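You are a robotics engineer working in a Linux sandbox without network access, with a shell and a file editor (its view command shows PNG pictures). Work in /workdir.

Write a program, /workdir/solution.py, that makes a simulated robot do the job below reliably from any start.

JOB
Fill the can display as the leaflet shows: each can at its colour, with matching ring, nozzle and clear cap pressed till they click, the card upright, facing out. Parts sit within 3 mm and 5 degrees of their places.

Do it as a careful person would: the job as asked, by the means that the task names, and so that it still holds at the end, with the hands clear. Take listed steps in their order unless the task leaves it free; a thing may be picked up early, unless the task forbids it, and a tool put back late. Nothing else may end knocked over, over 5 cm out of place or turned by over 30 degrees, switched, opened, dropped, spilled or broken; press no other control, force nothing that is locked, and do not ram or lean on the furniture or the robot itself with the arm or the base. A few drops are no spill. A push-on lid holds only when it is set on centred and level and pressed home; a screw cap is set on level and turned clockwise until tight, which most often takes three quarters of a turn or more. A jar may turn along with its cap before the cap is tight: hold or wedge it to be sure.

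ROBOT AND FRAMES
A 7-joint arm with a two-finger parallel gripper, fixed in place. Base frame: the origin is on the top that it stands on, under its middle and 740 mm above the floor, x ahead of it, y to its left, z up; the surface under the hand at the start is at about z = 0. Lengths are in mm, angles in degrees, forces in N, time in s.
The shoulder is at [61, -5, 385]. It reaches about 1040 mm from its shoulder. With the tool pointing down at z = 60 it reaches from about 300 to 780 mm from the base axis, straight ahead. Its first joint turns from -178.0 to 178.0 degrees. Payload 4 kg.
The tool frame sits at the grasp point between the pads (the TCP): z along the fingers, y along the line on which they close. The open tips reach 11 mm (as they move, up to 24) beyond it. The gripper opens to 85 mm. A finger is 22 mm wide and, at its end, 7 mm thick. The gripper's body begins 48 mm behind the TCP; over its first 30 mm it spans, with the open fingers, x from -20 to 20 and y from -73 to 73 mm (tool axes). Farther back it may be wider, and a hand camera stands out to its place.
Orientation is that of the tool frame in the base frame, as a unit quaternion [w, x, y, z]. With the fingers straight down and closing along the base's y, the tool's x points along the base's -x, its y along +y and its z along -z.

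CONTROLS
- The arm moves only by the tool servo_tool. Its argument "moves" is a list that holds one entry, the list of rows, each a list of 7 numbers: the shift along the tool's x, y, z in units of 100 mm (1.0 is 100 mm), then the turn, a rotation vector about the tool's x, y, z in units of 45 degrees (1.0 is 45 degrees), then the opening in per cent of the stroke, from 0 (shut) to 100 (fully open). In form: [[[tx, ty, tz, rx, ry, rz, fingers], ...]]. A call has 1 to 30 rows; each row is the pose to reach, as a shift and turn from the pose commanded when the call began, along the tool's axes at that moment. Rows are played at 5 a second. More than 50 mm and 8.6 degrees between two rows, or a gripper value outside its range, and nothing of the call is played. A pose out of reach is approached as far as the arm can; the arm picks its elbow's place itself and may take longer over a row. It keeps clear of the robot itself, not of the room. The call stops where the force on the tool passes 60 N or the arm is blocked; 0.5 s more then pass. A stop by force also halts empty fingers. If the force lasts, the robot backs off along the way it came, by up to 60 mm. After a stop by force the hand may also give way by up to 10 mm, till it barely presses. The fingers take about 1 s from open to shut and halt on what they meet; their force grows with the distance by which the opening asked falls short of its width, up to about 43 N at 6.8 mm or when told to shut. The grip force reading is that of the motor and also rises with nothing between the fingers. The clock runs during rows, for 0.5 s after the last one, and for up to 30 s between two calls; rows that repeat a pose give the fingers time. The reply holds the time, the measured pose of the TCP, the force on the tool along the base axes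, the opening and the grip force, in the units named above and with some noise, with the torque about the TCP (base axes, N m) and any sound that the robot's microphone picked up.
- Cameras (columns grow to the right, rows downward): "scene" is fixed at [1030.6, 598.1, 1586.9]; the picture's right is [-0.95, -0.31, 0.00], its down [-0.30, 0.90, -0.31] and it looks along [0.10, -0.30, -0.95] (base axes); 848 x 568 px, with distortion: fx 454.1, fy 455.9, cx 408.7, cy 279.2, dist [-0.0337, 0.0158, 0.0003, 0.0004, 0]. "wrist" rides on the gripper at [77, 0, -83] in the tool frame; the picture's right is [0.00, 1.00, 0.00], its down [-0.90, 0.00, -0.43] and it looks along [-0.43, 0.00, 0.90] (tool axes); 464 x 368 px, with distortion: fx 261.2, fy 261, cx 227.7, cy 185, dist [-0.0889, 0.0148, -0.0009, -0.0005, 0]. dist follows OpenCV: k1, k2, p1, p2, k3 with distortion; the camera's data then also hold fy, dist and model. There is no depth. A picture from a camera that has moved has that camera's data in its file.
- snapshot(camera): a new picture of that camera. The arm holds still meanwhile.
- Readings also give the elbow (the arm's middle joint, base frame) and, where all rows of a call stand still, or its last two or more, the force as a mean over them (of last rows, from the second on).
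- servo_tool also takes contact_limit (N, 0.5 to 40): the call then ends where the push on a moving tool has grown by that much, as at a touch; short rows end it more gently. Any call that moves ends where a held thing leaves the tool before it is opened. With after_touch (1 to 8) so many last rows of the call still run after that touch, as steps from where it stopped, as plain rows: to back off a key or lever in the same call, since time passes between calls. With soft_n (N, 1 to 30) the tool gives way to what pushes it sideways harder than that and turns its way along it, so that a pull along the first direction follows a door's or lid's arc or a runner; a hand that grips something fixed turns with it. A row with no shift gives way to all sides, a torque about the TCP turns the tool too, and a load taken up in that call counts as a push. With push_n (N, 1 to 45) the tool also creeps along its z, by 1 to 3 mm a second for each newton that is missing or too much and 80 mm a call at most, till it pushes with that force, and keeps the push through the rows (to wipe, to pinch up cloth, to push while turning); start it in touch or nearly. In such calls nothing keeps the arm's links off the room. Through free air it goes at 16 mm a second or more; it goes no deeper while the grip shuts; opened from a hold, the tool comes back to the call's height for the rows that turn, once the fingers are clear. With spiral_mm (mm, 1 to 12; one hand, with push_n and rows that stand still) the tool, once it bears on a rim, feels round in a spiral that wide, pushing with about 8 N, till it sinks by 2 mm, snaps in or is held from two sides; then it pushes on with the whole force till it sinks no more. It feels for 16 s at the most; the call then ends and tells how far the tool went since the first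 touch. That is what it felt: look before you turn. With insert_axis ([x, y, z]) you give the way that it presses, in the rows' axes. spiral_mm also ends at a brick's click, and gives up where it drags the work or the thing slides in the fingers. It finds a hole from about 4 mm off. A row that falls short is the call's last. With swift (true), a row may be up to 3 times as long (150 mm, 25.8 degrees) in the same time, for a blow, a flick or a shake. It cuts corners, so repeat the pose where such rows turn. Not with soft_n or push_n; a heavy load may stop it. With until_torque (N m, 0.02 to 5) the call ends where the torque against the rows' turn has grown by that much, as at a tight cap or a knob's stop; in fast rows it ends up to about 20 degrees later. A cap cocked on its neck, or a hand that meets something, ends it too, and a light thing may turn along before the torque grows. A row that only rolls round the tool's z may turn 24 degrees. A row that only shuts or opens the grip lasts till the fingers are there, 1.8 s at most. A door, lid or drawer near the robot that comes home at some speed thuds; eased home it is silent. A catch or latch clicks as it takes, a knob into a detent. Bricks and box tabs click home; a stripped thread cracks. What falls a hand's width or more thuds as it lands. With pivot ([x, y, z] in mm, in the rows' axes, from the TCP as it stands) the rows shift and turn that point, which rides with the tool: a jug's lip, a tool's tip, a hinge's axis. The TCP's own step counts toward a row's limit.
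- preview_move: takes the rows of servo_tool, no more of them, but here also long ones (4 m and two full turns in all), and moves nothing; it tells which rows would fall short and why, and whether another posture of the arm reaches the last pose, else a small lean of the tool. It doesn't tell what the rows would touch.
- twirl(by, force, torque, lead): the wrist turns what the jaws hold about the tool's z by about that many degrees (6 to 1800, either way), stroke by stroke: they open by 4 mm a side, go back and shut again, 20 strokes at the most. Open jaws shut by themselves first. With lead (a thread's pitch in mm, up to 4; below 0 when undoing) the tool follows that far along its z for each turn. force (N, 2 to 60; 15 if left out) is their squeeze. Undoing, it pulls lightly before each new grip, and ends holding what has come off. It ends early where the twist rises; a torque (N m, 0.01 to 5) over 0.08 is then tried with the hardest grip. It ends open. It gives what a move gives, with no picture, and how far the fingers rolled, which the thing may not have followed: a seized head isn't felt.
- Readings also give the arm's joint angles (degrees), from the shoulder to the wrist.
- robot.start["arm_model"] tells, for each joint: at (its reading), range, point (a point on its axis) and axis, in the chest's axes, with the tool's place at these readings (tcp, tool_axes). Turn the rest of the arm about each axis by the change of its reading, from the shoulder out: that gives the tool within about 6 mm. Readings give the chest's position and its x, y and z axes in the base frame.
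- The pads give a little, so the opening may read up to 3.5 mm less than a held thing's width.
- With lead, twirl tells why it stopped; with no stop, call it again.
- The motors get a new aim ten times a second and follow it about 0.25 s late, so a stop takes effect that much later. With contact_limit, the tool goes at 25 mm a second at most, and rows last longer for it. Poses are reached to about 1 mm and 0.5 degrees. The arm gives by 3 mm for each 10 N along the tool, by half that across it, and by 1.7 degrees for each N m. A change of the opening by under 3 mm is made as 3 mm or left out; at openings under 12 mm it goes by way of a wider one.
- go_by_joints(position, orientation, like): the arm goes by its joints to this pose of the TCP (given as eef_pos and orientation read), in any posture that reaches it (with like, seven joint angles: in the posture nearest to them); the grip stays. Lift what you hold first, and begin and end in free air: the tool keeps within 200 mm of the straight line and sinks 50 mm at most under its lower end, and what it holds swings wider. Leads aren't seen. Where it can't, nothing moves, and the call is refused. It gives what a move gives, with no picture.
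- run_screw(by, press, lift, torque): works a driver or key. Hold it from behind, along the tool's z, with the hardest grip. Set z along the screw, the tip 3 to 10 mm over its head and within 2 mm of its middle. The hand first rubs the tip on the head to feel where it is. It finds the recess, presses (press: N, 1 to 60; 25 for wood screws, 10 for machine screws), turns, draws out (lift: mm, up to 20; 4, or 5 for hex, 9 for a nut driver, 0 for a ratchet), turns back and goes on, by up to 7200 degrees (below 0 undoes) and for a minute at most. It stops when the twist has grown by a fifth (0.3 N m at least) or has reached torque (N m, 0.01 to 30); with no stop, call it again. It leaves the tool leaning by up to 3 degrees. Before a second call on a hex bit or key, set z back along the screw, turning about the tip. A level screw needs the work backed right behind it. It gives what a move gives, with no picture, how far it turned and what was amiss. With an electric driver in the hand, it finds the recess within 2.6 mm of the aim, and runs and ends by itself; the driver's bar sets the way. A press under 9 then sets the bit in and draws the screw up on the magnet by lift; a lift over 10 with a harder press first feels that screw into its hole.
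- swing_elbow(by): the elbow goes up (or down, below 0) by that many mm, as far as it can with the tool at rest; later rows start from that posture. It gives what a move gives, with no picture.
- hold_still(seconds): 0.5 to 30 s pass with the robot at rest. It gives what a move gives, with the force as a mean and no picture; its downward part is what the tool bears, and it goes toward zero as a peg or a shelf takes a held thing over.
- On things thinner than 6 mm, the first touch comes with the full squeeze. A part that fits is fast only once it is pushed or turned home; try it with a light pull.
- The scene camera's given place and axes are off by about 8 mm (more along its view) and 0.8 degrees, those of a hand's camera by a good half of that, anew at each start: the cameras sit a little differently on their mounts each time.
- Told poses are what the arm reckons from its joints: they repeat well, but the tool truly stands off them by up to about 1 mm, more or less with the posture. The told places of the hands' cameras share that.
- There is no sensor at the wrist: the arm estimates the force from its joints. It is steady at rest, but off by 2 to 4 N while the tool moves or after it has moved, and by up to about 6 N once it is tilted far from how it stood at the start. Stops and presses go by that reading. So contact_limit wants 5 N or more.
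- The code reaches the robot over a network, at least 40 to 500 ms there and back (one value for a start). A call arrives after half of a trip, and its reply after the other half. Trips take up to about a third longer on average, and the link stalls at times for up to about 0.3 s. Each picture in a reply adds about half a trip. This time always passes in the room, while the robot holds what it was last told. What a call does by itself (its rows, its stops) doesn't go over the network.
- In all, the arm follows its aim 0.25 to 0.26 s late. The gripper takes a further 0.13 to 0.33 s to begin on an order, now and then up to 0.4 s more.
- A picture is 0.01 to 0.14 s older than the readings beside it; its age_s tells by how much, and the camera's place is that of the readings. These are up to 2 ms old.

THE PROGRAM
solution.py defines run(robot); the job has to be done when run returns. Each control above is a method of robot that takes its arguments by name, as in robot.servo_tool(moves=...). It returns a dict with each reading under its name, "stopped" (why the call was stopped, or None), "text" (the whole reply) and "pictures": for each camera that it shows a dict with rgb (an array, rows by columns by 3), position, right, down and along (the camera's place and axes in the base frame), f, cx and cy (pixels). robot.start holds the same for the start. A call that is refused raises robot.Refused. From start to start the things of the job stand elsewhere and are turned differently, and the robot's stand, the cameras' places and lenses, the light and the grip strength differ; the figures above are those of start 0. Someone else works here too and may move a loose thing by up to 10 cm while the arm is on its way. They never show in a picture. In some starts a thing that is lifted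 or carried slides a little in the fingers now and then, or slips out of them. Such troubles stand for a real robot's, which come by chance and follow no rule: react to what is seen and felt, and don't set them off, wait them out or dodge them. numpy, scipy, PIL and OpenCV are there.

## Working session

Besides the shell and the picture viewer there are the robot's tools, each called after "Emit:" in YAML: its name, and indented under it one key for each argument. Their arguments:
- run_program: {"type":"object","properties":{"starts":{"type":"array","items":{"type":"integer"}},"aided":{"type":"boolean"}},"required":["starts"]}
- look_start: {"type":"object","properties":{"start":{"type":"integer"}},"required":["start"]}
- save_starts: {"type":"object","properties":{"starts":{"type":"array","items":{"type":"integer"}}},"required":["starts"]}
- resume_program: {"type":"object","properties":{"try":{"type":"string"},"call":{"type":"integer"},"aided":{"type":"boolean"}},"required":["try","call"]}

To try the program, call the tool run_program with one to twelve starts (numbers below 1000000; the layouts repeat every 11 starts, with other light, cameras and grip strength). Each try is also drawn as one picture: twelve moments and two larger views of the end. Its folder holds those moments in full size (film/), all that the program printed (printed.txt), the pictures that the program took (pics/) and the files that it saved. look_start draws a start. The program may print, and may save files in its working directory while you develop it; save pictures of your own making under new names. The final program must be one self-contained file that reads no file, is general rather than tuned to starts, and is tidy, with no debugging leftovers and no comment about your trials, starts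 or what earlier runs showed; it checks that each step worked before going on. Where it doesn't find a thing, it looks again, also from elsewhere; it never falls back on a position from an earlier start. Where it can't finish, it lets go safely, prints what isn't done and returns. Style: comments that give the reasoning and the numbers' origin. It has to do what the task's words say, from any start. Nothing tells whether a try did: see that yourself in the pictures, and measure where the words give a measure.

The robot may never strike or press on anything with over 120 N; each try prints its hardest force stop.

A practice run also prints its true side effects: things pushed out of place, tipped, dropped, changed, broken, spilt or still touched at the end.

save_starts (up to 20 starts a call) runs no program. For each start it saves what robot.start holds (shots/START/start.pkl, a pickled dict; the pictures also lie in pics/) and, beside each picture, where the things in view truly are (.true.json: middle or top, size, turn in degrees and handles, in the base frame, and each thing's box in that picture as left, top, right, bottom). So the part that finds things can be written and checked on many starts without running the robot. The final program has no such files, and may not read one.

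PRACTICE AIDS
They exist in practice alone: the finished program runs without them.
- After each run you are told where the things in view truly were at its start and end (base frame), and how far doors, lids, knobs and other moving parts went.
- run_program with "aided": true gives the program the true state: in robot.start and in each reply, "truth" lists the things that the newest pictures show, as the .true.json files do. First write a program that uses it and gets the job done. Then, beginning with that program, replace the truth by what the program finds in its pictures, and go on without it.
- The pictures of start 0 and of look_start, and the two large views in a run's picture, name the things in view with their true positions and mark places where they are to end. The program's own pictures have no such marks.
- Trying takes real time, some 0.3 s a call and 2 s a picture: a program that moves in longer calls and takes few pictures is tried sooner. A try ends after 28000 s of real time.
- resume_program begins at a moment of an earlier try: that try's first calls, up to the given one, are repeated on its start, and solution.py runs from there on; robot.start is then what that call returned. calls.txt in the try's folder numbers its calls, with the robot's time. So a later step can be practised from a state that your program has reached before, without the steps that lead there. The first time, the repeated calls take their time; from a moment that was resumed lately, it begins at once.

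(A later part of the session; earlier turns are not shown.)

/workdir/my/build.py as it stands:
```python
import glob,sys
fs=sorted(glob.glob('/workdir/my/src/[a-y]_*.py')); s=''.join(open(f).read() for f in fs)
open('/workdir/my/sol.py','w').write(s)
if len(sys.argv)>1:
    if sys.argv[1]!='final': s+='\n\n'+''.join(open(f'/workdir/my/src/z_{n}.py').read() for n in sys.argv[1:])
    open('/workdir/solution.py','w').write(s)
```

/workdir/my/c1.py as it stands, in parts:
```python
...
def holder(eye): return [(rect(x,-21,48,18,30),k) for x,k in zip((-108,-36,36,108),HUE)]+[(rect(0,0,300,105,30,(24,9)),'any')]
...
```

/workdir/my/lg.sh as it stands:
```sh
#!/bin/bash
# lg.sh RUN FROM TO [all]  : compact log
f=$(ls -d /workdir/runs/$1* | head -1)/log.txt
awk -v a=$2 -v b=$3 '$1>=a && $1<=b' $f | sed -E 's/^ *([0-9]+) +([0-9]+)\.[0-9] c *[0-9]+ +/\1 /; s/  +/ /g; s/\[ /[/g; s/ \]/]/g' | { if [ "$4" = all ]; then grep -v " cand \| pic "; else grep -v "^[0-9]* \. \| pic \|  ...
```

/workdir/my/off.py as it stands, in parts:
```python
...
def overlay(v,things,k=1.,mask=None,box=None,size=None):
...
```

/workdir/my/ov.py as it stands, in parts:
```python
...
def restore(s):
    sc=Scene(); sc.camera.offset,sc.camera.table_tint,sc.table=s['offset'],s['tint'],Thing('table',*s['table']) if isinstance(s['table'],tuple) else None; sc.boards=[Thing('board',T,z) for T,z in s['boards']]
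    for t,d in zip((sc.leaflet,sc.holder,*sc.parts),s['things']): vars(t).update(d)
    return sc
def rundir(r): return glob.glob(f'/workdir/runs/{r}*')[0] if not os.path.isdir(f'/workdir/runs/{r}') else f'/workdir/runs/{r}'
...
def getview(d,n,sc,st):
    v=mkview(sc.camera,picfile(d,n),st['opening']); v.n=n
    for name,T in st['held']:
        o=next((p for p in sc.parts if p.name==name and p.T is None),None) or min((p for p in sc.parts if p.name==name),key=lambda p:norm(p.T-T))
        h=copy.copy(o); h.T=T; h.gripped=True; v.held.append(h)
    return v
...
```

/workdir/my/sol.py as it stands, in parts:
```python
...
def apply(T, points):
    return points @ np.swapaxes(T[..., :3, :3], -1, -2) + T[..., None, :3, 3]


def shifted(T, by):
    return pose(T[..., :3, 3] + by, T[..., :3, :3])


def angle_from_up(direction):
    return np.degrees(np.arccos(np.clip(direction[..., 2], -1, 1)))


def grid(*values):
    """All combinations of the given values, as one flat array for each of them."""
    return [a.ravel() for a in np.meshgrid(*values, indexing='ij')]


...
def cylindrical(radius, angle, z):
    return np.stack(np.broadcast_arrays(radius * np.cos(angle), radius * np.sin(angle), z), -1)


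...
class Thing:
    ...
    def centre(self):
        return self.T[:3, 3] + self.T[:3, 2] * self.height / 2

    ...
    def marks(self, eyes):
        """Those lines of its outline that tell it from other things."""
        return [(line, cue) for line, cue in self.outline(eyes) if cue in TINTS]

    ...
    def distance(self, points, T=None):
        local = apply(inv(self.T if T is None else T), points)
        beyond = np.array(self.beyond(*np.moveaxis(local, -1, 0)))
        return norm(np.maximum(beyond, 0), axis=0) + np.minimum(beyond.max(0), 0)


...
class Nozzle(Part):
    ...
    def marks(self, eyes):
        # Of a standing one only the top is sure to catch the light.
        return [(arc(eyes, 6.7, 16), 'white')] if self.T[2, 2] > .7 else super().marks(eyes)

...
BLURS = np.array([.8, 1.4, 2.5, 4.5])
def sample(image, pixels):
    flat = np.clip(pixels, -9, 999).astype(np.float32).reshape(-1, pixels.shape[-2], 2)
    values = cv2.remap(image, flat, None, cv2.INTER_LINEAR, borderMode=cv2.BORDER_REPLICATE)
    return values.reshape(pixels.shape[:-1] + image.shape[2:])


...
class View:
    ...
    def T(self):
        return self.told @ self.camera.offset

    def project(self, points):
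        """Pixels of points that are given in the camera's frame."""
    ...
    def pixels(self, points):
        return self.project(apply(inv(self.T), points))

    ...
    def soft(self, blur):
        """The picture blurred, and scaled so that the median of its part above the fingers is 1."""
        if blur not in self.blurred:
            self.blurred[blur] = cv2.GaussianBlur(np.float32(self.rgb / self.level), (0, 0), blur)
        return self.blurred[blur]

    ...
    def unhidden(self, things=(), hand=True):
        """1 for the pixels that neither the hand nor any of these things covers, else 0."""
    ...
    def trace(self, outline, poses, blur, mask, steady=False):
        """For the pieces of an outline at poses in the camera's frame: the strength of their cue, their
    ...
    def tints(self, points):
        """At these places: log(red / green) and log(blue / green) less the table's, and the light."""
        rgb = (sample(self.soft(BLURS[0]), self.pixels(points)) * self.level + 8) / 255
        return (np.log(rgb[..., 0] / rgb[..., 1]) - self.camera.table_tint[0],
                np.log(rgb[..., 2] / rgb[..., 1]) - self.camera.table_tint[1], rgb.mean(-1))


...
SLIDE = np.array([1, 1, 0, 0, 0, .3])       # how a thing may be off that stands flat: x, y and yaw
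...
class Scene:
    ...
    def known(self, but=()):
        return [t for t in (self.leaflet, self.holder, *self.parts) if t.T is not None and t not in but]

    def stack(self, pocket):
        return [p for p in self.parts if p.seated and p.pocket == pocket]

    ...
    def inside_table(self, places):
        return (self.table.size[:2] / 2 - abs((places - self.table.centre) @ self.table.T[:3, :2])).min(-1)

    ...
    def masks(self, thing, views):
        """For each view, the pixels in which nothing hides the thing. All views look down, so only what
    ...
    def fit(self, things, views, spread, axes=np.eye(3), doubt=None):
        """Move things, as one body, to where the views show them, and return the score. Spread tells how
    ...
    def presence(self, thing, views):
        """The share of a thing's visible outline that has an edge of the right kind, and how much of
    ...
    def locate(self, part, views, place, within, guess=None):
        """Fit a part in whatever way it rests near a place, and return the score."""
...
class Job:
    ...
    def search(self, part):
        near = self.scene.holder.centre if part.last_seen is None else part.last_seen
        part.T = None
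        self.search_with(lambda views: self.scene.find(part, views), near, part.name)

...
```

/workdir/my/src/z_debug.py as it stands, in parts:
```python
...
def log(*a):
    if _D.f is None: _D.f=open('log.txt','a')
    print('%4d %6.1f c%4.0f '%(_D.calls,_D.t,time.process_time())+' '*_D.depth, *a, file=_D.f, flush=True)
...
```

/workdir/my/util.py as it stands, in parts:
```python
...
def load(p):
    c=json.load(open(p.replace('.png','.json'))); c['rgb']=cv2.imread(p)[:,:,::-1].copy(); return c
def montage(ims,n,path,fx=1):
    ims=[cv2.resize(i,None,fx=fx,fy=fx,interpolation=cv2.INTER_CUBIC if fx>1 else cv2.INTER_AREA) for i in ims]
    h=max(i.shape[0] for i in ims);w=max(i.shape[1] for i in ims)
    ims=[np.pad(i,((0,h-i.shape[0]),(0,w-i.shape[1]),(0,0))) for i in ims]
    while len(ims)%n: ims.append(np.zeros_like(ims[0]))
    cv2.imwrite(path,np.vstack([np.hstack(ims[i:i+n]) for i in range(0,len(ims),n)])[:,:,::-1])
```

```bash
cd /workdir/my; W=220 ./lg.sh 020_start40 423 450 | head -20; awk '$1>=423 && $1<=445' ../runs/020_start40/log.txt | grep cand | head; python ov.py 020_start40 426-440 3
```

```text
423 display True holder [383. 343.3 15.] t0 y71 ERR [-1. -0.7 0.] tilt 0/0 dyaw-0.0 pres 0.99 0.69 ['blue can [400.7 450.7 70.5] t0 y71 ERR [-1.3 -1.3 -0.5] tilt 0/0']
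423 #### PART cap red
423 > pick cap
424 > inspect cap
429 find ['cap [454.9 692.6 27.5] t0 y-1 ERR [-1.1 -0.4 -0.5] tilt 0/0', 'cap [414.7 758.6 19.5] t0 y-1 ERR [-0.3 -0.4 -0.5] tilt 0/0', 'cap None', 'cap [253.4 675.2 27.5] t0 y1 ERR [-0.6 -0.8 -0.5] tilt 0/0']
429 > search cap
436 find ['cap [454.9 692.6 27.5] t0 y-1 ERR [-1.1 -0.4 -0.5] tilt 0/0', 'cap [414.7 758.6 19.5] t0 y-1 ERR [-0.3 -0.4 -0.5] tilt 0/0', 'cap [118.2 640.2 19.5] t0 y3 ERR [-135.8 -35.8 -8.5] tilt 0/0', 'cap [253.4 675.2 2
440 find ['cap [454.9 692.6 27.5] t0 y-1 ERR [-1.1 -0.4 -0.5] tilt 0/0', 'cap [414.7 758.6 19.5] t0 y-1 ERR [-0.3 -0.4 -0.5] tilt 0/0', 'cap None', 'cap [253.4 675.2 27.5] t0 y1 ERR [-0.6 -0.8 -0.5] tilt 0/0']
440 > search cap
447 find ['cap [454.9 692.6 27.5] t0 y-1 ERR [-1.1 -0.4 -0.5] tilt 0/0', 'cap [414.7 758.6 19.5] t0 y-1 ERR [-0.3 -0.4 -0.5] tilt 0/0', 'cap None', 'cap [253.4 675.2 27.5] t0 y1 ERR [-0.6 -0.8 -0.5] tilt 0/0']
 429  827.5 c  79       cand cap [117. 640.  19.] t4 s511 p0.54 v2.0
 436  842.5 c  79        cand cap [118. 640.  20.] t1 s586 p0.74 v3.0
 436  842.5 c  79        cand cap [280. 499.  22.] t61 s220 p0.32 v2.0
 440  852.0 c  80       cand cap [117. 639.  19.] t3 s510 p0.52 v2.0
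```

View /workdir/my/a.png

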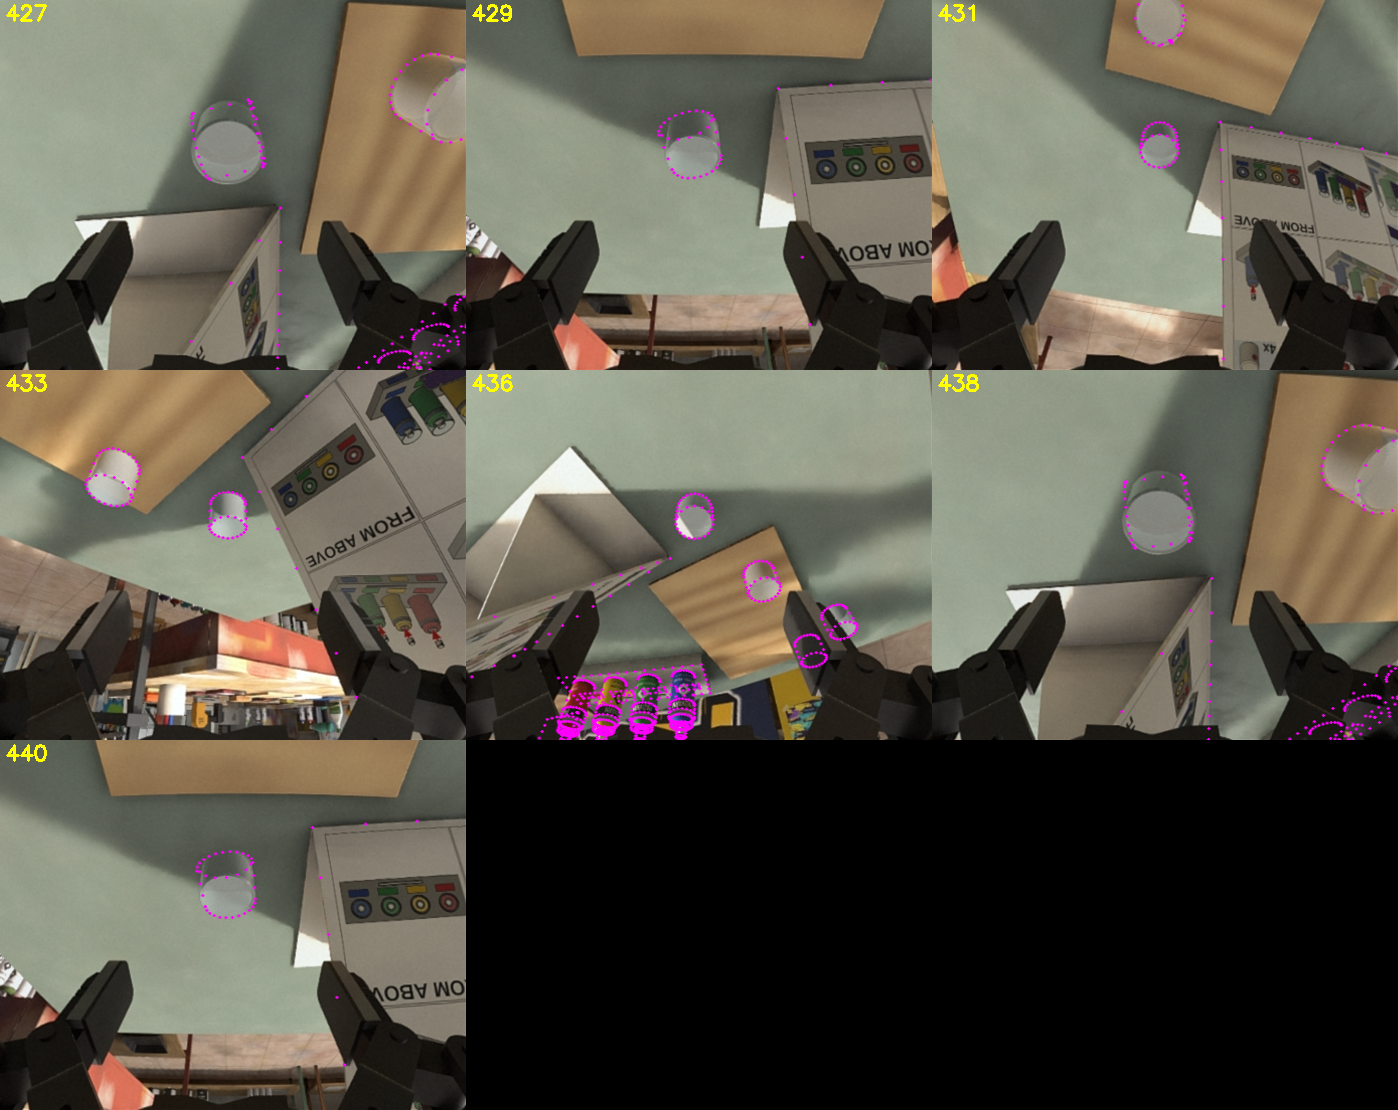

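```bash
cd /workdir/my; cat off.py | head -50; cat t40.py | head -30
```

```text
import sys,glob,json,time,os,subprocess; sys.path.insert(0,'/workdir/my')
os.environ['OMP_NUM_THREADS']=os.environ['OPENBLAS_NUM_THREADS']='1'
import cv2; cv2.setNumThreads(1)
subprocess.run([sys.executable,'/workdir/my/build.py'])
from sol import *
from util import load,montage
np.set_printoptions(suppress=True,precision=1,linewidth=170)
def truth(s): return json.load(open(f'/workdir/shots/{s%11}/pics/000_scene.true.json'))['things']
def mkview(cam,f,op=85):
    v=View(cam,load(f),op); v.name=f; return v
def overlay(v,things,k=1.,mask=None,box=None,size=None):
    box=box or (0,0); size=size or (int(464*k),int(368*k))
    rgb=v.rgb if mask is None else np.uint8(v.rgb*(.55+.45*mask[...,None]))
    im=cv2.warpAffine(rgb,np.array([[k,0,-k*box[0]],[0,k,-k*box[1]]],float),size,flags=cv2.INTER_CUBIC)
    for t in things:
        if t.T is None: continue
        e=apply(inv(t.T),v.T[None,:3,3])
        for P,c in (t.outline(e) if hasattr(t,'outline') else [(rectangle(0,0,*t.size,(12,12)),0)]):
            for p in (v.pixels(apply(t.T,P.reshape(-1,3)))-box)*k:
                if abs(p).max()<3000: cv2.circle(im,(int(p[0]*8),int(p[1]*8)),7,(255,0,255) if c else (0,255,255),-1,cv2.LINE_AA,3)
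    return im
def zoom(v,t,others=(),mask=None,px=380):
    a=v.pixels(apply(t.T,t.skin())); c=(a.min(0)+a.max(0))/2; h=(a.max(0)-a.min(0)).max()/2*1.3+6
    return overlay(v,[t,*others],px/2/h,mask,tuple(c-h),(px,px))
def errs(sc,s):
    out=[]
    for t in truth(s):
        n=t['name'].replace(' pocket','').replace(' colour','').replace('spray ','').replace('clear over','').replace('can display ','').replace('display ','')
        c=[p for p in sc.known() if p.name==n]
        if not c: out.append(f'{n} MISSING'); continue
        p=min(c,key=lambda p:norm(p.centre-t['centre'])); e=norm(p.centre-t['centre']); dt=angle_from_up(p.T[:3,2])-t['tilt']
        dy=(np.degrees(np.arctan2(p.T[1,0],p.T[0,0]))-t['yaw']+180)%360-180 if not p.round else 0
        if e>3 or abs(dt)>4 or abs(dy)>2: out.append(f'{n} {p.centre-t["centre"]} dt{dt:.0f} dy{dy:.0f}')
    return out
# zoom on a named part in given pictures: python t40.py name RUN:n,n RUN:n ...
from ov import *
ims=[]; name=sys.argv[1]
for a in sys.argv[2:]:
    r,ns=a.split(':'); d=rundir(r); S=pickle.load(open(d+'/states.pkl','rb'))
    for n in map(int,ns.split(',')):
        sc=restore(S[n]); v=getview(d,n,sc,S[n]); p=min([p for p in sc.known()+v.held if p.name==name],key=lambda p:norm(p.centre-v.tool[:3,3]))
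        m=sc.masks(p,[v])[0]; im=zoom(v,p,mask=m,px=340); pr=sc.presence(p,[v]); cv2.putText(im,'%s/%d p%.2f v%.2f'%(r[-2:],n,*pr),(3,15),0,.5,(255,255,0),1); ims.append(im)
        if p.colour:
            P=apply(p.T,p.paint(apply(inv(p.T),v.T[None,:3,3]))[0])
            if len(P):
                t=np.array(v.tints(P))[:,sample(m,v.pixels(P))>0]
                print(r,n,t.shape,np.median(t,1).round(2).tolist(),'col %.2f table %.2f wood %.2f'%tuple(likeness(k,*t).mean() for k in (p.colour,'table','wood')))
montage(ims,4,'/workdir/my/a.png')
```

```bash
cd /workdir/my; cat > t50.py <<'EOF'
# presence variants on true / false cases
from ov import *
import re
def pres(sc,thing,views,floor):
    found=visible=0
    for view,mask in zip(views,sc.masks(thing,views)):
        Tc=(inv(view.T)@thing.T)[None]; eyes=-(Tc[:,None,:3,3]@Tc[:,:3,:3])[:,0]
        pieces=list(view.trace(thing.marks,Tc,BLURS[1],mask))
        for (s,l,sh),(line,cue) in zip(pieces,thing.marks(eyes)):
            px=view.project(apply(Tc,line)); li=sample(view.soft(BLURS[2]),(px[:,1:]+px[:,:-1])/2).mean(-1)
            k=np.clip(li,floor,1)**2
            found+=(np.clip(s/.1/k,-1,1)*l*sh).sum(); visible+=(l*sh).sum()
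    return found/max(visible,1)
rows=[]
rng=np.random.default_rng(1)
for d in sorted(glob.glob('/workdir/runs/019_*')+glob.glob('/workdir/runs/020_*'))[int(sys.argv[1])::2]:
    S=pickle.load(open(d+'/states.pkl','rb')); pics=[]
    for l in open(d+'/log.txt'):
        w=l.split(); 
        if ' pic ' in l: pics.append(int(w[0]))
        m=re.search(r' = (.*?) \[',l); extra=('start40' in d and int(w[0])==429 and ' find ' in l)
        if m or extra:
            name='cap' if extra else m.group(1); ns=pics[-2:]; sc=restore(S[ns[-1]]); vs=[getview(d,n,sc,S[n]) for n in ns]
            c=[p for p in sc.known() if p.name==name and not p.seated]
            if not c: continue
            p=min(c,key=lambda p:sum(norm(v.pixels(p.centre[None])[0]-[228,150]) for v in vs))
            if max(norm(v.pixels(p.centre[None])[0]-[228,150]) for v in vs)>80: continue
            pos=[pres(sc,p,vs,f) for f in (1,.7,.5)]
            twin=copy.copy(p); sc.parts.append(twin); T=p.T; neg=[np.nan]*3
            for _ in range(8):
                a=rng.uniform(0,7); q=p.centre+75*np.array([np.cos(a),np.sin(a),0])
                if min(t.distance(q[None])[0] for t in sc.known([p]))>p.width/2+8 and sc.inside_table(q)>30:
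                    sc.locate(p,vs,q,8+p.height/10,shifted(T,q-p.centre)); 
                    if sc.presence(p,vs)[1]>1.1: neg=[pres(sc,p,vs,f) for f in (1,.7,.5)]
                    break
            rows.append((name.split()[-1],d[-2:],ns[-1],*pos,*neg))
pickle.dump(rows,open('t50_%s.pkl'%sys.argv[1],'wb'))
EOF
(python t50.py 0 & python t50.py 1; wait) 2>&1 | tail; python - <<'EOF'
import pickle,numpy as np
np.set_printoptions(precision=2,suppress=True,linewidth=150)
R=pickle.load(open('t50_0.pkl','rb'))+pickle.load(open('t50_1.pkl','rb'))
for k in 'can ring nozzle cap card'.split():
    A=np.array([r[3:] for r in R if r[0]==k]); print(k,len(A))
    for i in range(3): print('  pos',np.sort(A[:,i])[:6],np.median(A[:,i]).round(2),' neg',np.sort(A[:,3+i][np.isfinite(A[:,3+i])])[-6:],np.nanmedian(A[:,3+i]).round(2))
EOF
```

```text
can 77
  pos [0.55 0.55 0.56 0.56 0.56 0.57] 0.76  neg [0.22 0.22 0.23 0.24 0.32 0.39] 0.08
  pos [0.6  0.6  0.6  0.6  0.61 0.61] 0.81  neg [0.23 0.24 0.26 0.33 0.33 0.41] 0.09
  pos [0.6  0.6  0.6  0.6  0.61 0.61] 0.81  neg [0.24 0.24 0.26 0.33 0.35 0.41] 0.1
ring 72
  pos [0.6  0.66 0.76 0.77 0.81 0.82] 0.92  neg [0.18 0.18 0.25 0.32 0.32 0.45] 0.03
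  pos [0.62 0.71 0.81 0.81 0.86 0.9 ] 0.97  neg [0.18 0.2  0.29 0.32 0.35 0.46] 0.03
  pos [0.63 0.75 0.81 0.84 0.87 0.94] 1.0  neg [0.18 0.2  0.29 0.32 0.35 0.46] 0.03
nozzle 73
  pos [0.71 0.72 0.72 0.74 0.77 0.8 ] 0.97  neg [0.3  0.3  0.34 0.42 0.46 0.55] 0.09
  pos [0.71 0.72 0.74 0.77 0.8  0.81] 0.97  neg [0.33 0.35 0.37 0.41 0.48 0.55] 0.11
  pos [0.71 0.72 0.74 0.77 0.8  0.82] 0.97  neg [0.34 0.35 0.37 0.41 0.49 0.55] 0.11
cap 60
  pos [0.41 0.6  0.65 0.68 0.7  0.71] 0.8  neg [0.28 0.32 0.32 0.34 0.35 0.35] 0.12
  pos [0.47 0.67 0.69 0.73 0.74 0.75] 0.85  neg [0.31 0.32 0.32 0.35 0.35 0.36] 0.13
  pos [0.47 0.67 0.69 0.73 0.74 0.75] 0.85  neg [0.31 0.32 0.32 0.35 0.35 0.36] 0.13
card 15
  pos [0.86 0.87 0.88 0.9  0.91 0.92] 0.94  neg [0.41 0.42 0.48 0.48 0.5  0.55] 0.37
  pos [0.9  0.9  0.93 0.96 0.96 0.96] 0.97  neg [0.43 0.43 0.5  0.5  0.55 0.55] 0.4
  pos [0.91 0.93 0.94 0.96 0.97 0.97] 0.98  neg [0.43 0.44 0.49 0.5  0.55 0.56] 0.41
```

```bash
cd /workdir/my; cat > t51.py <<'EOF'
from ov import *
import re
np.set_printoptions(precision=2)
P=cylindrical(*grid([0,1.5,3,4.2],np.radians(np.arange(0,360,45))),0)
def rough(v,p):
    e=apply(inv(p.T),v.T[None,:3,3])[0]-8*Z; f=e[2]/norm(e)
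    li=v.tints(apply(p.T,P+16*Z*(f>0)))[2]
    return f,li.std()/li.mean(),li.mean()
up=[]
for d in sorted(glob.glob('/workdir/runs/019_*')+glob.glob('/workdir/runs/020_*')):
    S=pickle.load(open(d+'/states.pkl','rb')); pics=[]
    for l in open(d+'/log.txt'):
        w=l.split()
        if '> inspect' in l: pics=[]
        if ' pic ' in l: pics.append(int(w[0]))
        if ' = nozzle' in l:
            ns=pics[-l.count(',')-1:]; sc=restore(S[ns[-1]]); vs=[getview(d,n,sc,S[n]) for n in ns]
            p=min([p for p in sc.known() if p.name=='nozzle' and not p.seated],key=lambda p:sum(norm(v.pixels(p.centre[None])[0]-[228,150]) for v in vs))
            r=np.array([rough(v,p) for v in vs])
            if p.T[2,2]>.9 and r[:,1].max()<.04: up.append(r[:,1])
            else: print(d[-11:],ns,'t%.0f'%angle_from_up(p.T[:3,2]),' | '.join('f%.2f r%.3f l%.2f'%tuple(x) for x in r))
print(len(up),np.quantile(np.hstack(up),[.5,.9,.97,1]).round(3).tolist())
EOF
python t51.py
```

```text
019_start16 [81, 83, 86, 89] t90 f-0.75 r0.280 l0.23 | f-0.39 r0.152 l0.32 | f-0.26 r0.250 l0.37 | f0.27 r0.050 l0.44
019_start27 [81, 83, 86, 89] t90 f-0.76 r0.332 l0.20 | f-0.39 r0.119 l0.31 | f-0.27 r0.231 l0.36 | f0.27 r0.049 l0.44
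020_start38 [287, 289, 292, 295] t90 f-0.74 r0.309 l0.24 | f-0.38 r0.097 l0.33 | f-0.21 r0.143 l0.61 | f0.18 r0.074 l0.60
020_start38 [315, 317, 319, 324] t90 f0.40 r0.095 l0.78 | f0.05 r0.050 l0.58 | f-0.48 r0.066 l0.37 | f0.32 r0.095 l0.78
020_start38 [339, 342, 346, 350] t90 f0.22 r0.097 l0.78 | f-0.47 r0.060 l0.42 | f0.75 r0.168 l0.76 | f0.07 r0.043 l0.58
020_start38 [374, 376] t0 f0.91 r0.396 l0.66 | f0.80 r0.300 l0.68
68 [0.004, 0.007, 0.011, 0.015]
```

```bash
cd /workdir/my; W=150 ./lg.sh 020_start26 575 600 all | tail -22; grep -h "card home" ../runs/0{19,20}_*/log.txt | cut -c1-60 | head -12; grep -l "card home" ../runs/0{19,20}_*/log.txt | tr '\n' ' '
```

```text
584 . go_by [849.1 -10.8 125.7] F [-0.9 -0.8 -0.7] op 20.1 g 0.0 q [5 77 -1 25 18 66 124] 
585 place card [851.7 -13.1 40.5] t0 y134 ERR [0.7 -0.1 -0.5] tilt 0/0 dyaw0.2 pres 0.97 1.00
586 . servo 3 [849.2 -10.9 126.1] F [-0.5 -1. -0.8] op 20.1 g 0.1 q 
587 . servo 15 T [849.4 -11.3 76.] F [-0.5 -0.9 -0.3] op 20.1 g 0.1 q 
588 place card [851.6 -13.1 40.5] t0 y134 ERR [0.6 -0.1 -0.5] tilt 0/0 dyaw0.3 pres 0.89 1.00
589 . servo 3 [849.4 -11.2 76.2] F [-0.6 -0.9 -0.3] op 20.1 g 0.0 q 
590 . servo 2 [849.4 -11.2 76.1] F [-0.6 -0.9 -0.3] op 4.0 g 30.3 q 
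590 took [20.7 0. 64.9] pitch -159.9
591 . servo 4 [849.2 -10.7 136.5] F [0. -1.2 -0.3] op 4.0 g 29.9 q 
591 > deliver card True
591 bring False [372. 342.1 76.1] lean20 head-132 q [48. 54. 0. 79. 0. 67. 0.]
592 . go_by [390.4 341.5 129.5] F [-0.9 -0.8 -0.4] op 0.0 g 27.3 q [46 55 0 76 2 69 3] the held thing left the tool; the commanded pose is now the mea
592 !! TROUBLE the card slipped out of the fingers
592 > pick card
593 . servo 2 [390.6 341.5 129.4] F [-1. -0.9 -0.2] op 85.2 g 0.1 q 
593 > inspect card
593 > search card
594 . go_by [430.5 382. 234.8] F [-1.1 -2.1 -0.9] op 85.2 g 0.0 q [46 44 0 74 0 70 -1] 
596 . go_by [467.3 265.2 215.7] F [-0.9 -1.6 0.3] op 85.2 g 0.0 q [22 40 1 88 -22 61 -54] 
598 . go_by [362. 236.9 216.2] F [0. -0.1 -0.3] op 85.2 g 0.0 q [27 20 2 130 -44 22 -90] 
599 find ['card None']
600 . go_by [430. 331.7 215.7] F [-1.5 -2. -0.7] op 85.2 g 0.0 q [32 32 1 106 -32 36 -96] 
 600 1024.2 c  93     card home True card [522.3 229.8  43. 
 577  972.5 c  86     card home False card [581.8 122.1  42.
 647 1174.4 c  96     card home True card [617.9  69.8  40.7
 672 1214.4 c 114     card home False card [569.8 150.6  44.
../runs/020_start36/log.txt ../runs/020_start37/log.txt ../runs/020_start41/log.txt ../runs/020_start42/log.txt 
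```

```bash
cd /workdir/my; cat > t52.py <<'EOF'
from ov import *
ims=[]
for r,n in (('020_start36',600),('020_start37',577),('020_start41',647),('020_start42',672),('020_start26',595),('020_start26',597),('020_start26',599),('020_start35',927),('020_start35',929)):
    d=rundir(r); S=pickle.load(open(d+'/states.pkl','rb')); sc=restore(S[n]); v=getview(d,n,sc,S[n]); im=v.rgb.copy(); cv2.putText(im,r[-2:]+'/%d'%n,(5,20),0,.7,(255,255,0),2); ims.append(im)
montage(ims,3,'/workdir/my/a.png')
EOF
python t52.py
```

```text
(no output)
```

View /workdir/my/a.png

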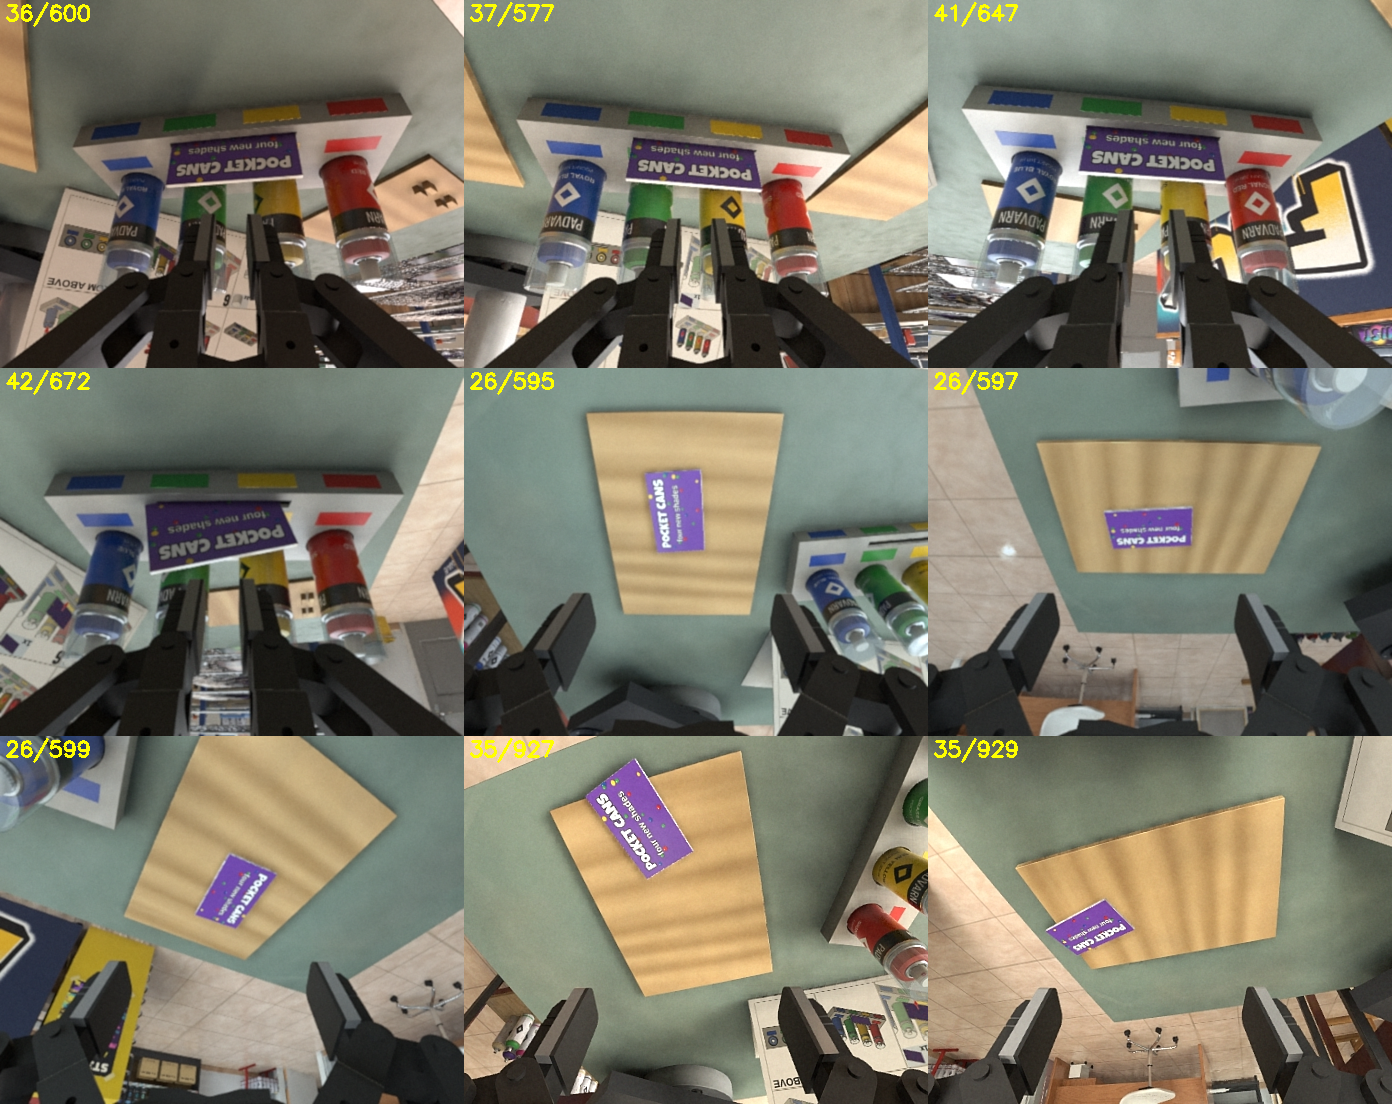

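```bash
cd /workdir/my; for r in 36 37 41 42; do n=$(grep "> insert card" ../runs/020_start$r/log.txt | head -1 | awk '{print $1}'); echo "== $r $n"; W=130 ./lg.sh 020_start$r $n $((n+30)) all | grep "grip\| T " | head -8; done; cat > t53.py <<'EOF'
from ov import *
ims=[]
for a in sys.argv[1:]:
    r,n=a.split(':'); n=int(n)
    d=rundir(r); S=pickle.load(open(d+'/states.pkl','rb')); n=min(k for k in S if k>=n); sc=restore(S[n]); v=getview(d,n,sc,S[n])
    im=overlay(v,v.held,2.3,None,(178,0),(230,846)); cv2.putText(im,r[-2:]+'/%d'%n,(5,20),0,.7,(255,255,0),2); ims.append(im)
    ims.append(overlay(v,[],2.3,None,(178,0),(230,846)))
montage(ims,6,'/workdir/my/a.png')
EOF
```

```text
== 36 591
591 grip [0.2 0. 77.] pitch -179.9 card [521.5 232.5 106.9] t4 y173 ERR [-1.5 0.5 -0.1] tilt 4/4 dyaw-0.0
593 grip [0.2 0. 77.] pitch -179.9 card [521.4 232.7 73.9] t4 y173 ERR [-0.6 -0.3 -0.1] tilt 4/4 dyaw-0.1
595 . servo 10 T [521.4 235.7 89.4] F [0.8 1.1 1.8] op 4.0 g 28.7 q 
== 37 553
553 grip [-0.1 -0. 79.2] pitch -179.9 card [584.2 123.9 107.8] t4 y141 ERR [1.2 -1.1 -0.2] tilt 4/4 dyaw-0.2
555 grip [-0.1 -0. 79.2] pitch -179.9 card [582.8 124.6 74.6] t4 y141 ERR [0.8 -0.4 0.6] tilt 4/4 dyaw0.3
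557 . servo 10 T [584.8 127.1 108.9] F [-0.2 2.1 -0.6] op 4.0 g 33.8 q stopped in row 5: the force on the tool changed by as much 
560 grip [-0.1 -0. 79.2] pitch -179.9 card [582.4 124.5 74.6] t4 y141 ERR [0.4 -0.5 -0.4] tilt 4/4 dyaw0.3
562 . servo 10 T [585. 126.9 109.1] F [1. 1.4 1.9] op 4.0 g 33.6 q stopped in row 6: the force on the tool changed by as much as w
565 grip [-0.1 -0. 79.2] pitch -179.9 card [582.8 124.4 73.9] t4 y141 ERR [0.8 -0.6 -0.1] tilt 4/4 dyaw0.3
567 . servo 10 T [584.7 127.8 109.1] F [0.3 1. 1.3] op 4.0 g 34.0 q stopped in row 6: the force on the tool changed by as much as 
570 grip [-0.1 -0. 79.2] pitch -179.9 card [583.2 124.3 73.8] t4 y141 ERR [1.2 -0.7 -0.2] tilt 4/4 dyaw0.3
== 41 636
636 grip [-0.2 0. 79.5] pitch -179.9 card [616.9 68.7 107.3] t4 y-112 ERR [-0.1 -1.3 -0.7] tilt 4/4 dyaw-0.5
638 grip [-0.2 0. 79.5] pitch -179.9 card [615.6 70.1 74.4] t4 y-112 ERR [-0.4 -0.9 -0.6] tilt 4/4 dyaw-0.5
640 . servo 10 T [612.8 70.6 92.9] F [0.6 0.2 -0.] op 4.0 g 34.7 q 
== 42 631
631 grip [0.2 0. 79.8] pitch 179.9 card [571.5 153. 107.9] t4 y-150 ERR [3.5 2. -0.1] tilt 4/4 dyaw0.3
633 grip [0.2 0. 79.8] pitch 179.9 card [570.4 154. 73.8] t4 y-151 ERR [3.4 2. -0.2] tilt 4/4 dyaw0.3
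635 . servo 10 T [570.2 157.5 106.8] F [0.4 0.6 1.8] op 4.2 g 27.7 q stopped in row 7: the force on the tool changed by as much as
638 grip [0.2 0. 79.8] pitch 179.9 card [571.1 154.4 74.2] t4 y-151 ERR [5.1 3.4 -0.8] tilt 4/5 dyaw0.4
640 . servo 10 T [569.9 157.5 104.6] F [0.6 1.6 2.3] op 4.2 g 28.0 q stopped in row 7: the force on the tool changed by as much as
643 grip [0.2 0. 79.8] pitch 179.9 card [571. 154.6 74.8] t4 y-151 ERR [5. 3.6 -1.2] tilt 4/6 dyaw0.4
645 . servo 10 T [568.1 156.8 103.7] F [1.4 1.1 1.1] op 4.2 g 28.0 q stopped in row 8: the force on the tool changed by as much as
648 grip [0.2 0. 79.8] pitch 179.9 card [570.9 154. 73.7] t4 y-150 ERR [5.9 4. -2.3] tilt 4/8 dyaw0.5
```

```bash
cd /workdir/my; python t53.py 020_start37:555 020_start42:633 020_start41:638; W=130 ./lg.sh 020_start42 617 631 all
```

```text
617 . servo 4 [833.9 -13.1 143.6] F [1.4 2.1 1.1] op 4.2 g 27.8 q 
617 > deliver card True
617 bring False [307.6 534.8 75.6] lean20 head-115 q [65. 46. 0. 99. 0. 15. 0.]
618 . go_by [771.5 -13.5 344.] F [0.5 0.8 0.5] op 4.2 g 28.3 q [6 51 0 42 16 74 -53] 
619 . go_by [307.4 534.7 131.] F [0.2 0.8 2.2] op 4.2 g 27.5 q [65 46 0 99 1 16 -1] 
620 grip [-20.4 -0. 73.] pitch 160.1 card [310.3 539.7 87.9] t0 y-115 ERR [0.3 0.7 -0.1] tilt 0/0 dyaw0.0
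620 > set_down card
621 . servo 4 [307.4 534.7 87.5] F [-0.3 2. 0.6] op 4.2 g 28.5 q 
622 . servo 7 T [307.8 535.9 75.5] F [-0.5 1.1 2.4] op 4.2 g 28.3 q stopped in row 6: the force on the tool changed by as much as 
622 > regrip_card 0.0
623 . servo 2 [307.8 535.8 75.4] F [-0.5 1.1 1.9] op 14.1 g 0.1 q 
624 . servo 5 [310.5 542.3 79.1] F [1.4 1.5 0.7] op 14.1 g 0.1 q 
625 . servo 3 [310.9 541.2 80.2] F [1.5 1.3 0.4] op 14.1 g 0.0 q 
627 . servo 3 [311.5 544. 80.] F [1.4 1.6 0.7] op 14.1 g 0.0 q 
628 . servo 2 [311.5 543.9 79.8] F [1.4 1.6 1.] op 4.2 g 28.2 q 
628 took [0.2 0. 79.8] pitch 179.9
629 . servo 4 [312.3 543.8 139.9] F [0.5 1.4 2.4] op 4.2 g 28.3 q 
629 bring True [569.5 156.4 99.6] lean4 head-150 q [19. 45. 0. 88. 5. 46. 7.]
630 . go_by [569.6 155.8 155.2] F [1.6 1. 1.6] op 4.2 g 28.2 q [19 45 0 88 6 46 7] 
631 grip [0.2 0. 79.8] pitch 179.9 card [571.5 153. 107.9] t4 y-150 ERR [3.5 2. -0.1] tilt 4/4 dyaw0.3
631 display True holder [591.7 117.7 15.] t0 y-150 ERR [-0.3 0.7 0.] tilt 0/0 dyaw-0.5 pres 1.00 0.59 []
631 > insert card
```

View /workdir/my/a.png

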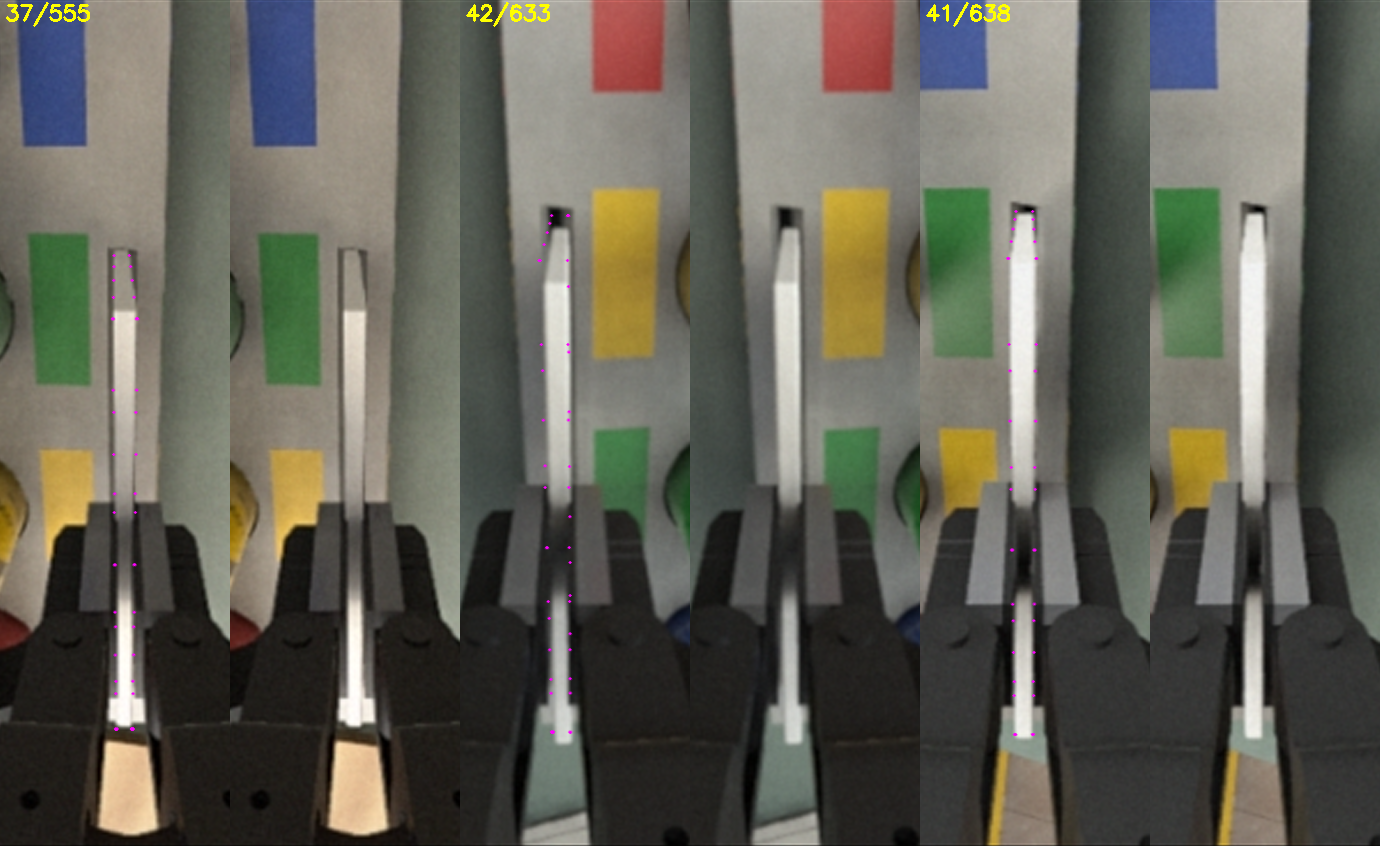

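```bash
cd /workdir/my; cat > t54.py <<'EOF'
from ov import *
ims=[]
for r in ('020_start36','020_start37','020_start41','020_start42'):
    d=rundir(r); S=pickle.load(open(d+'/states.pkl','rb')); c=[]
    for n in S:
        if 50<n<540 and S[n]['subject'] and S[n]['things'][1]['T'] is not None and not S[n]['held']:
            c.append(n)
    best=[]
    for n in c:
        sc=restore(S[n]); v=getview(d,n,sc,S[n]); H=sc.holder.T
        P=apply(H,np.c_[np.linspace(-60,60,13),np.full(13,-40),np.full(13,30)])
        ok=sample(v.unhidden([p for p in sc.parts if p.seated]),v.pixels(P)).mean()
        if ok==1: best.append((norm(v.T[:3,3]-P[6]),n))
    for _,n in sorted(best)[:2]:
        sc=restore(S[n]); v=getview(d,n,sc,S[n]); sc.fit([sc.holder],[v],SLIDE); H=sc.holder.T
        x,y=np.meshgrid(np.arange(-65,65,.1),np.arange(-33,-47,-.1)); P=apply(H,np.stack([x,y,30+0*x],-1).reshape(-1,3))
        px=v.pixels(P).reshape(*x.shape,2).astype(np.float32); im=cv2.remap(v.rgb,px,None,cv2.INTER_CUBIC)
        for xx in (-57,-55,55,57): cv2.line(im,(int((xx+65)*10),0),(int((xx+65)*10),25),(255,0,255))
        for yy in (-37,-38,-42,-43): cv2.line(im,(0,int((-33-yy)*10)),(50,int((-33-yy)*10)),(255,0,255)); cv2.line(im,(1250,int((-33-yy)*10)),(1300,int((-33-yy)*10)),(255,0,255))
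        cv2.putText(im,'%s/%d eye %s'%(r[-2:],n,apply(inv(H),v.T[None,:3,3])[0].round()),(305,20),0,.6,(255,255,0),2); ims.append(im)
montage(ims,1,'/workdir/my/a.png')
EOF
python t54.py
```

```text
(no output)
```

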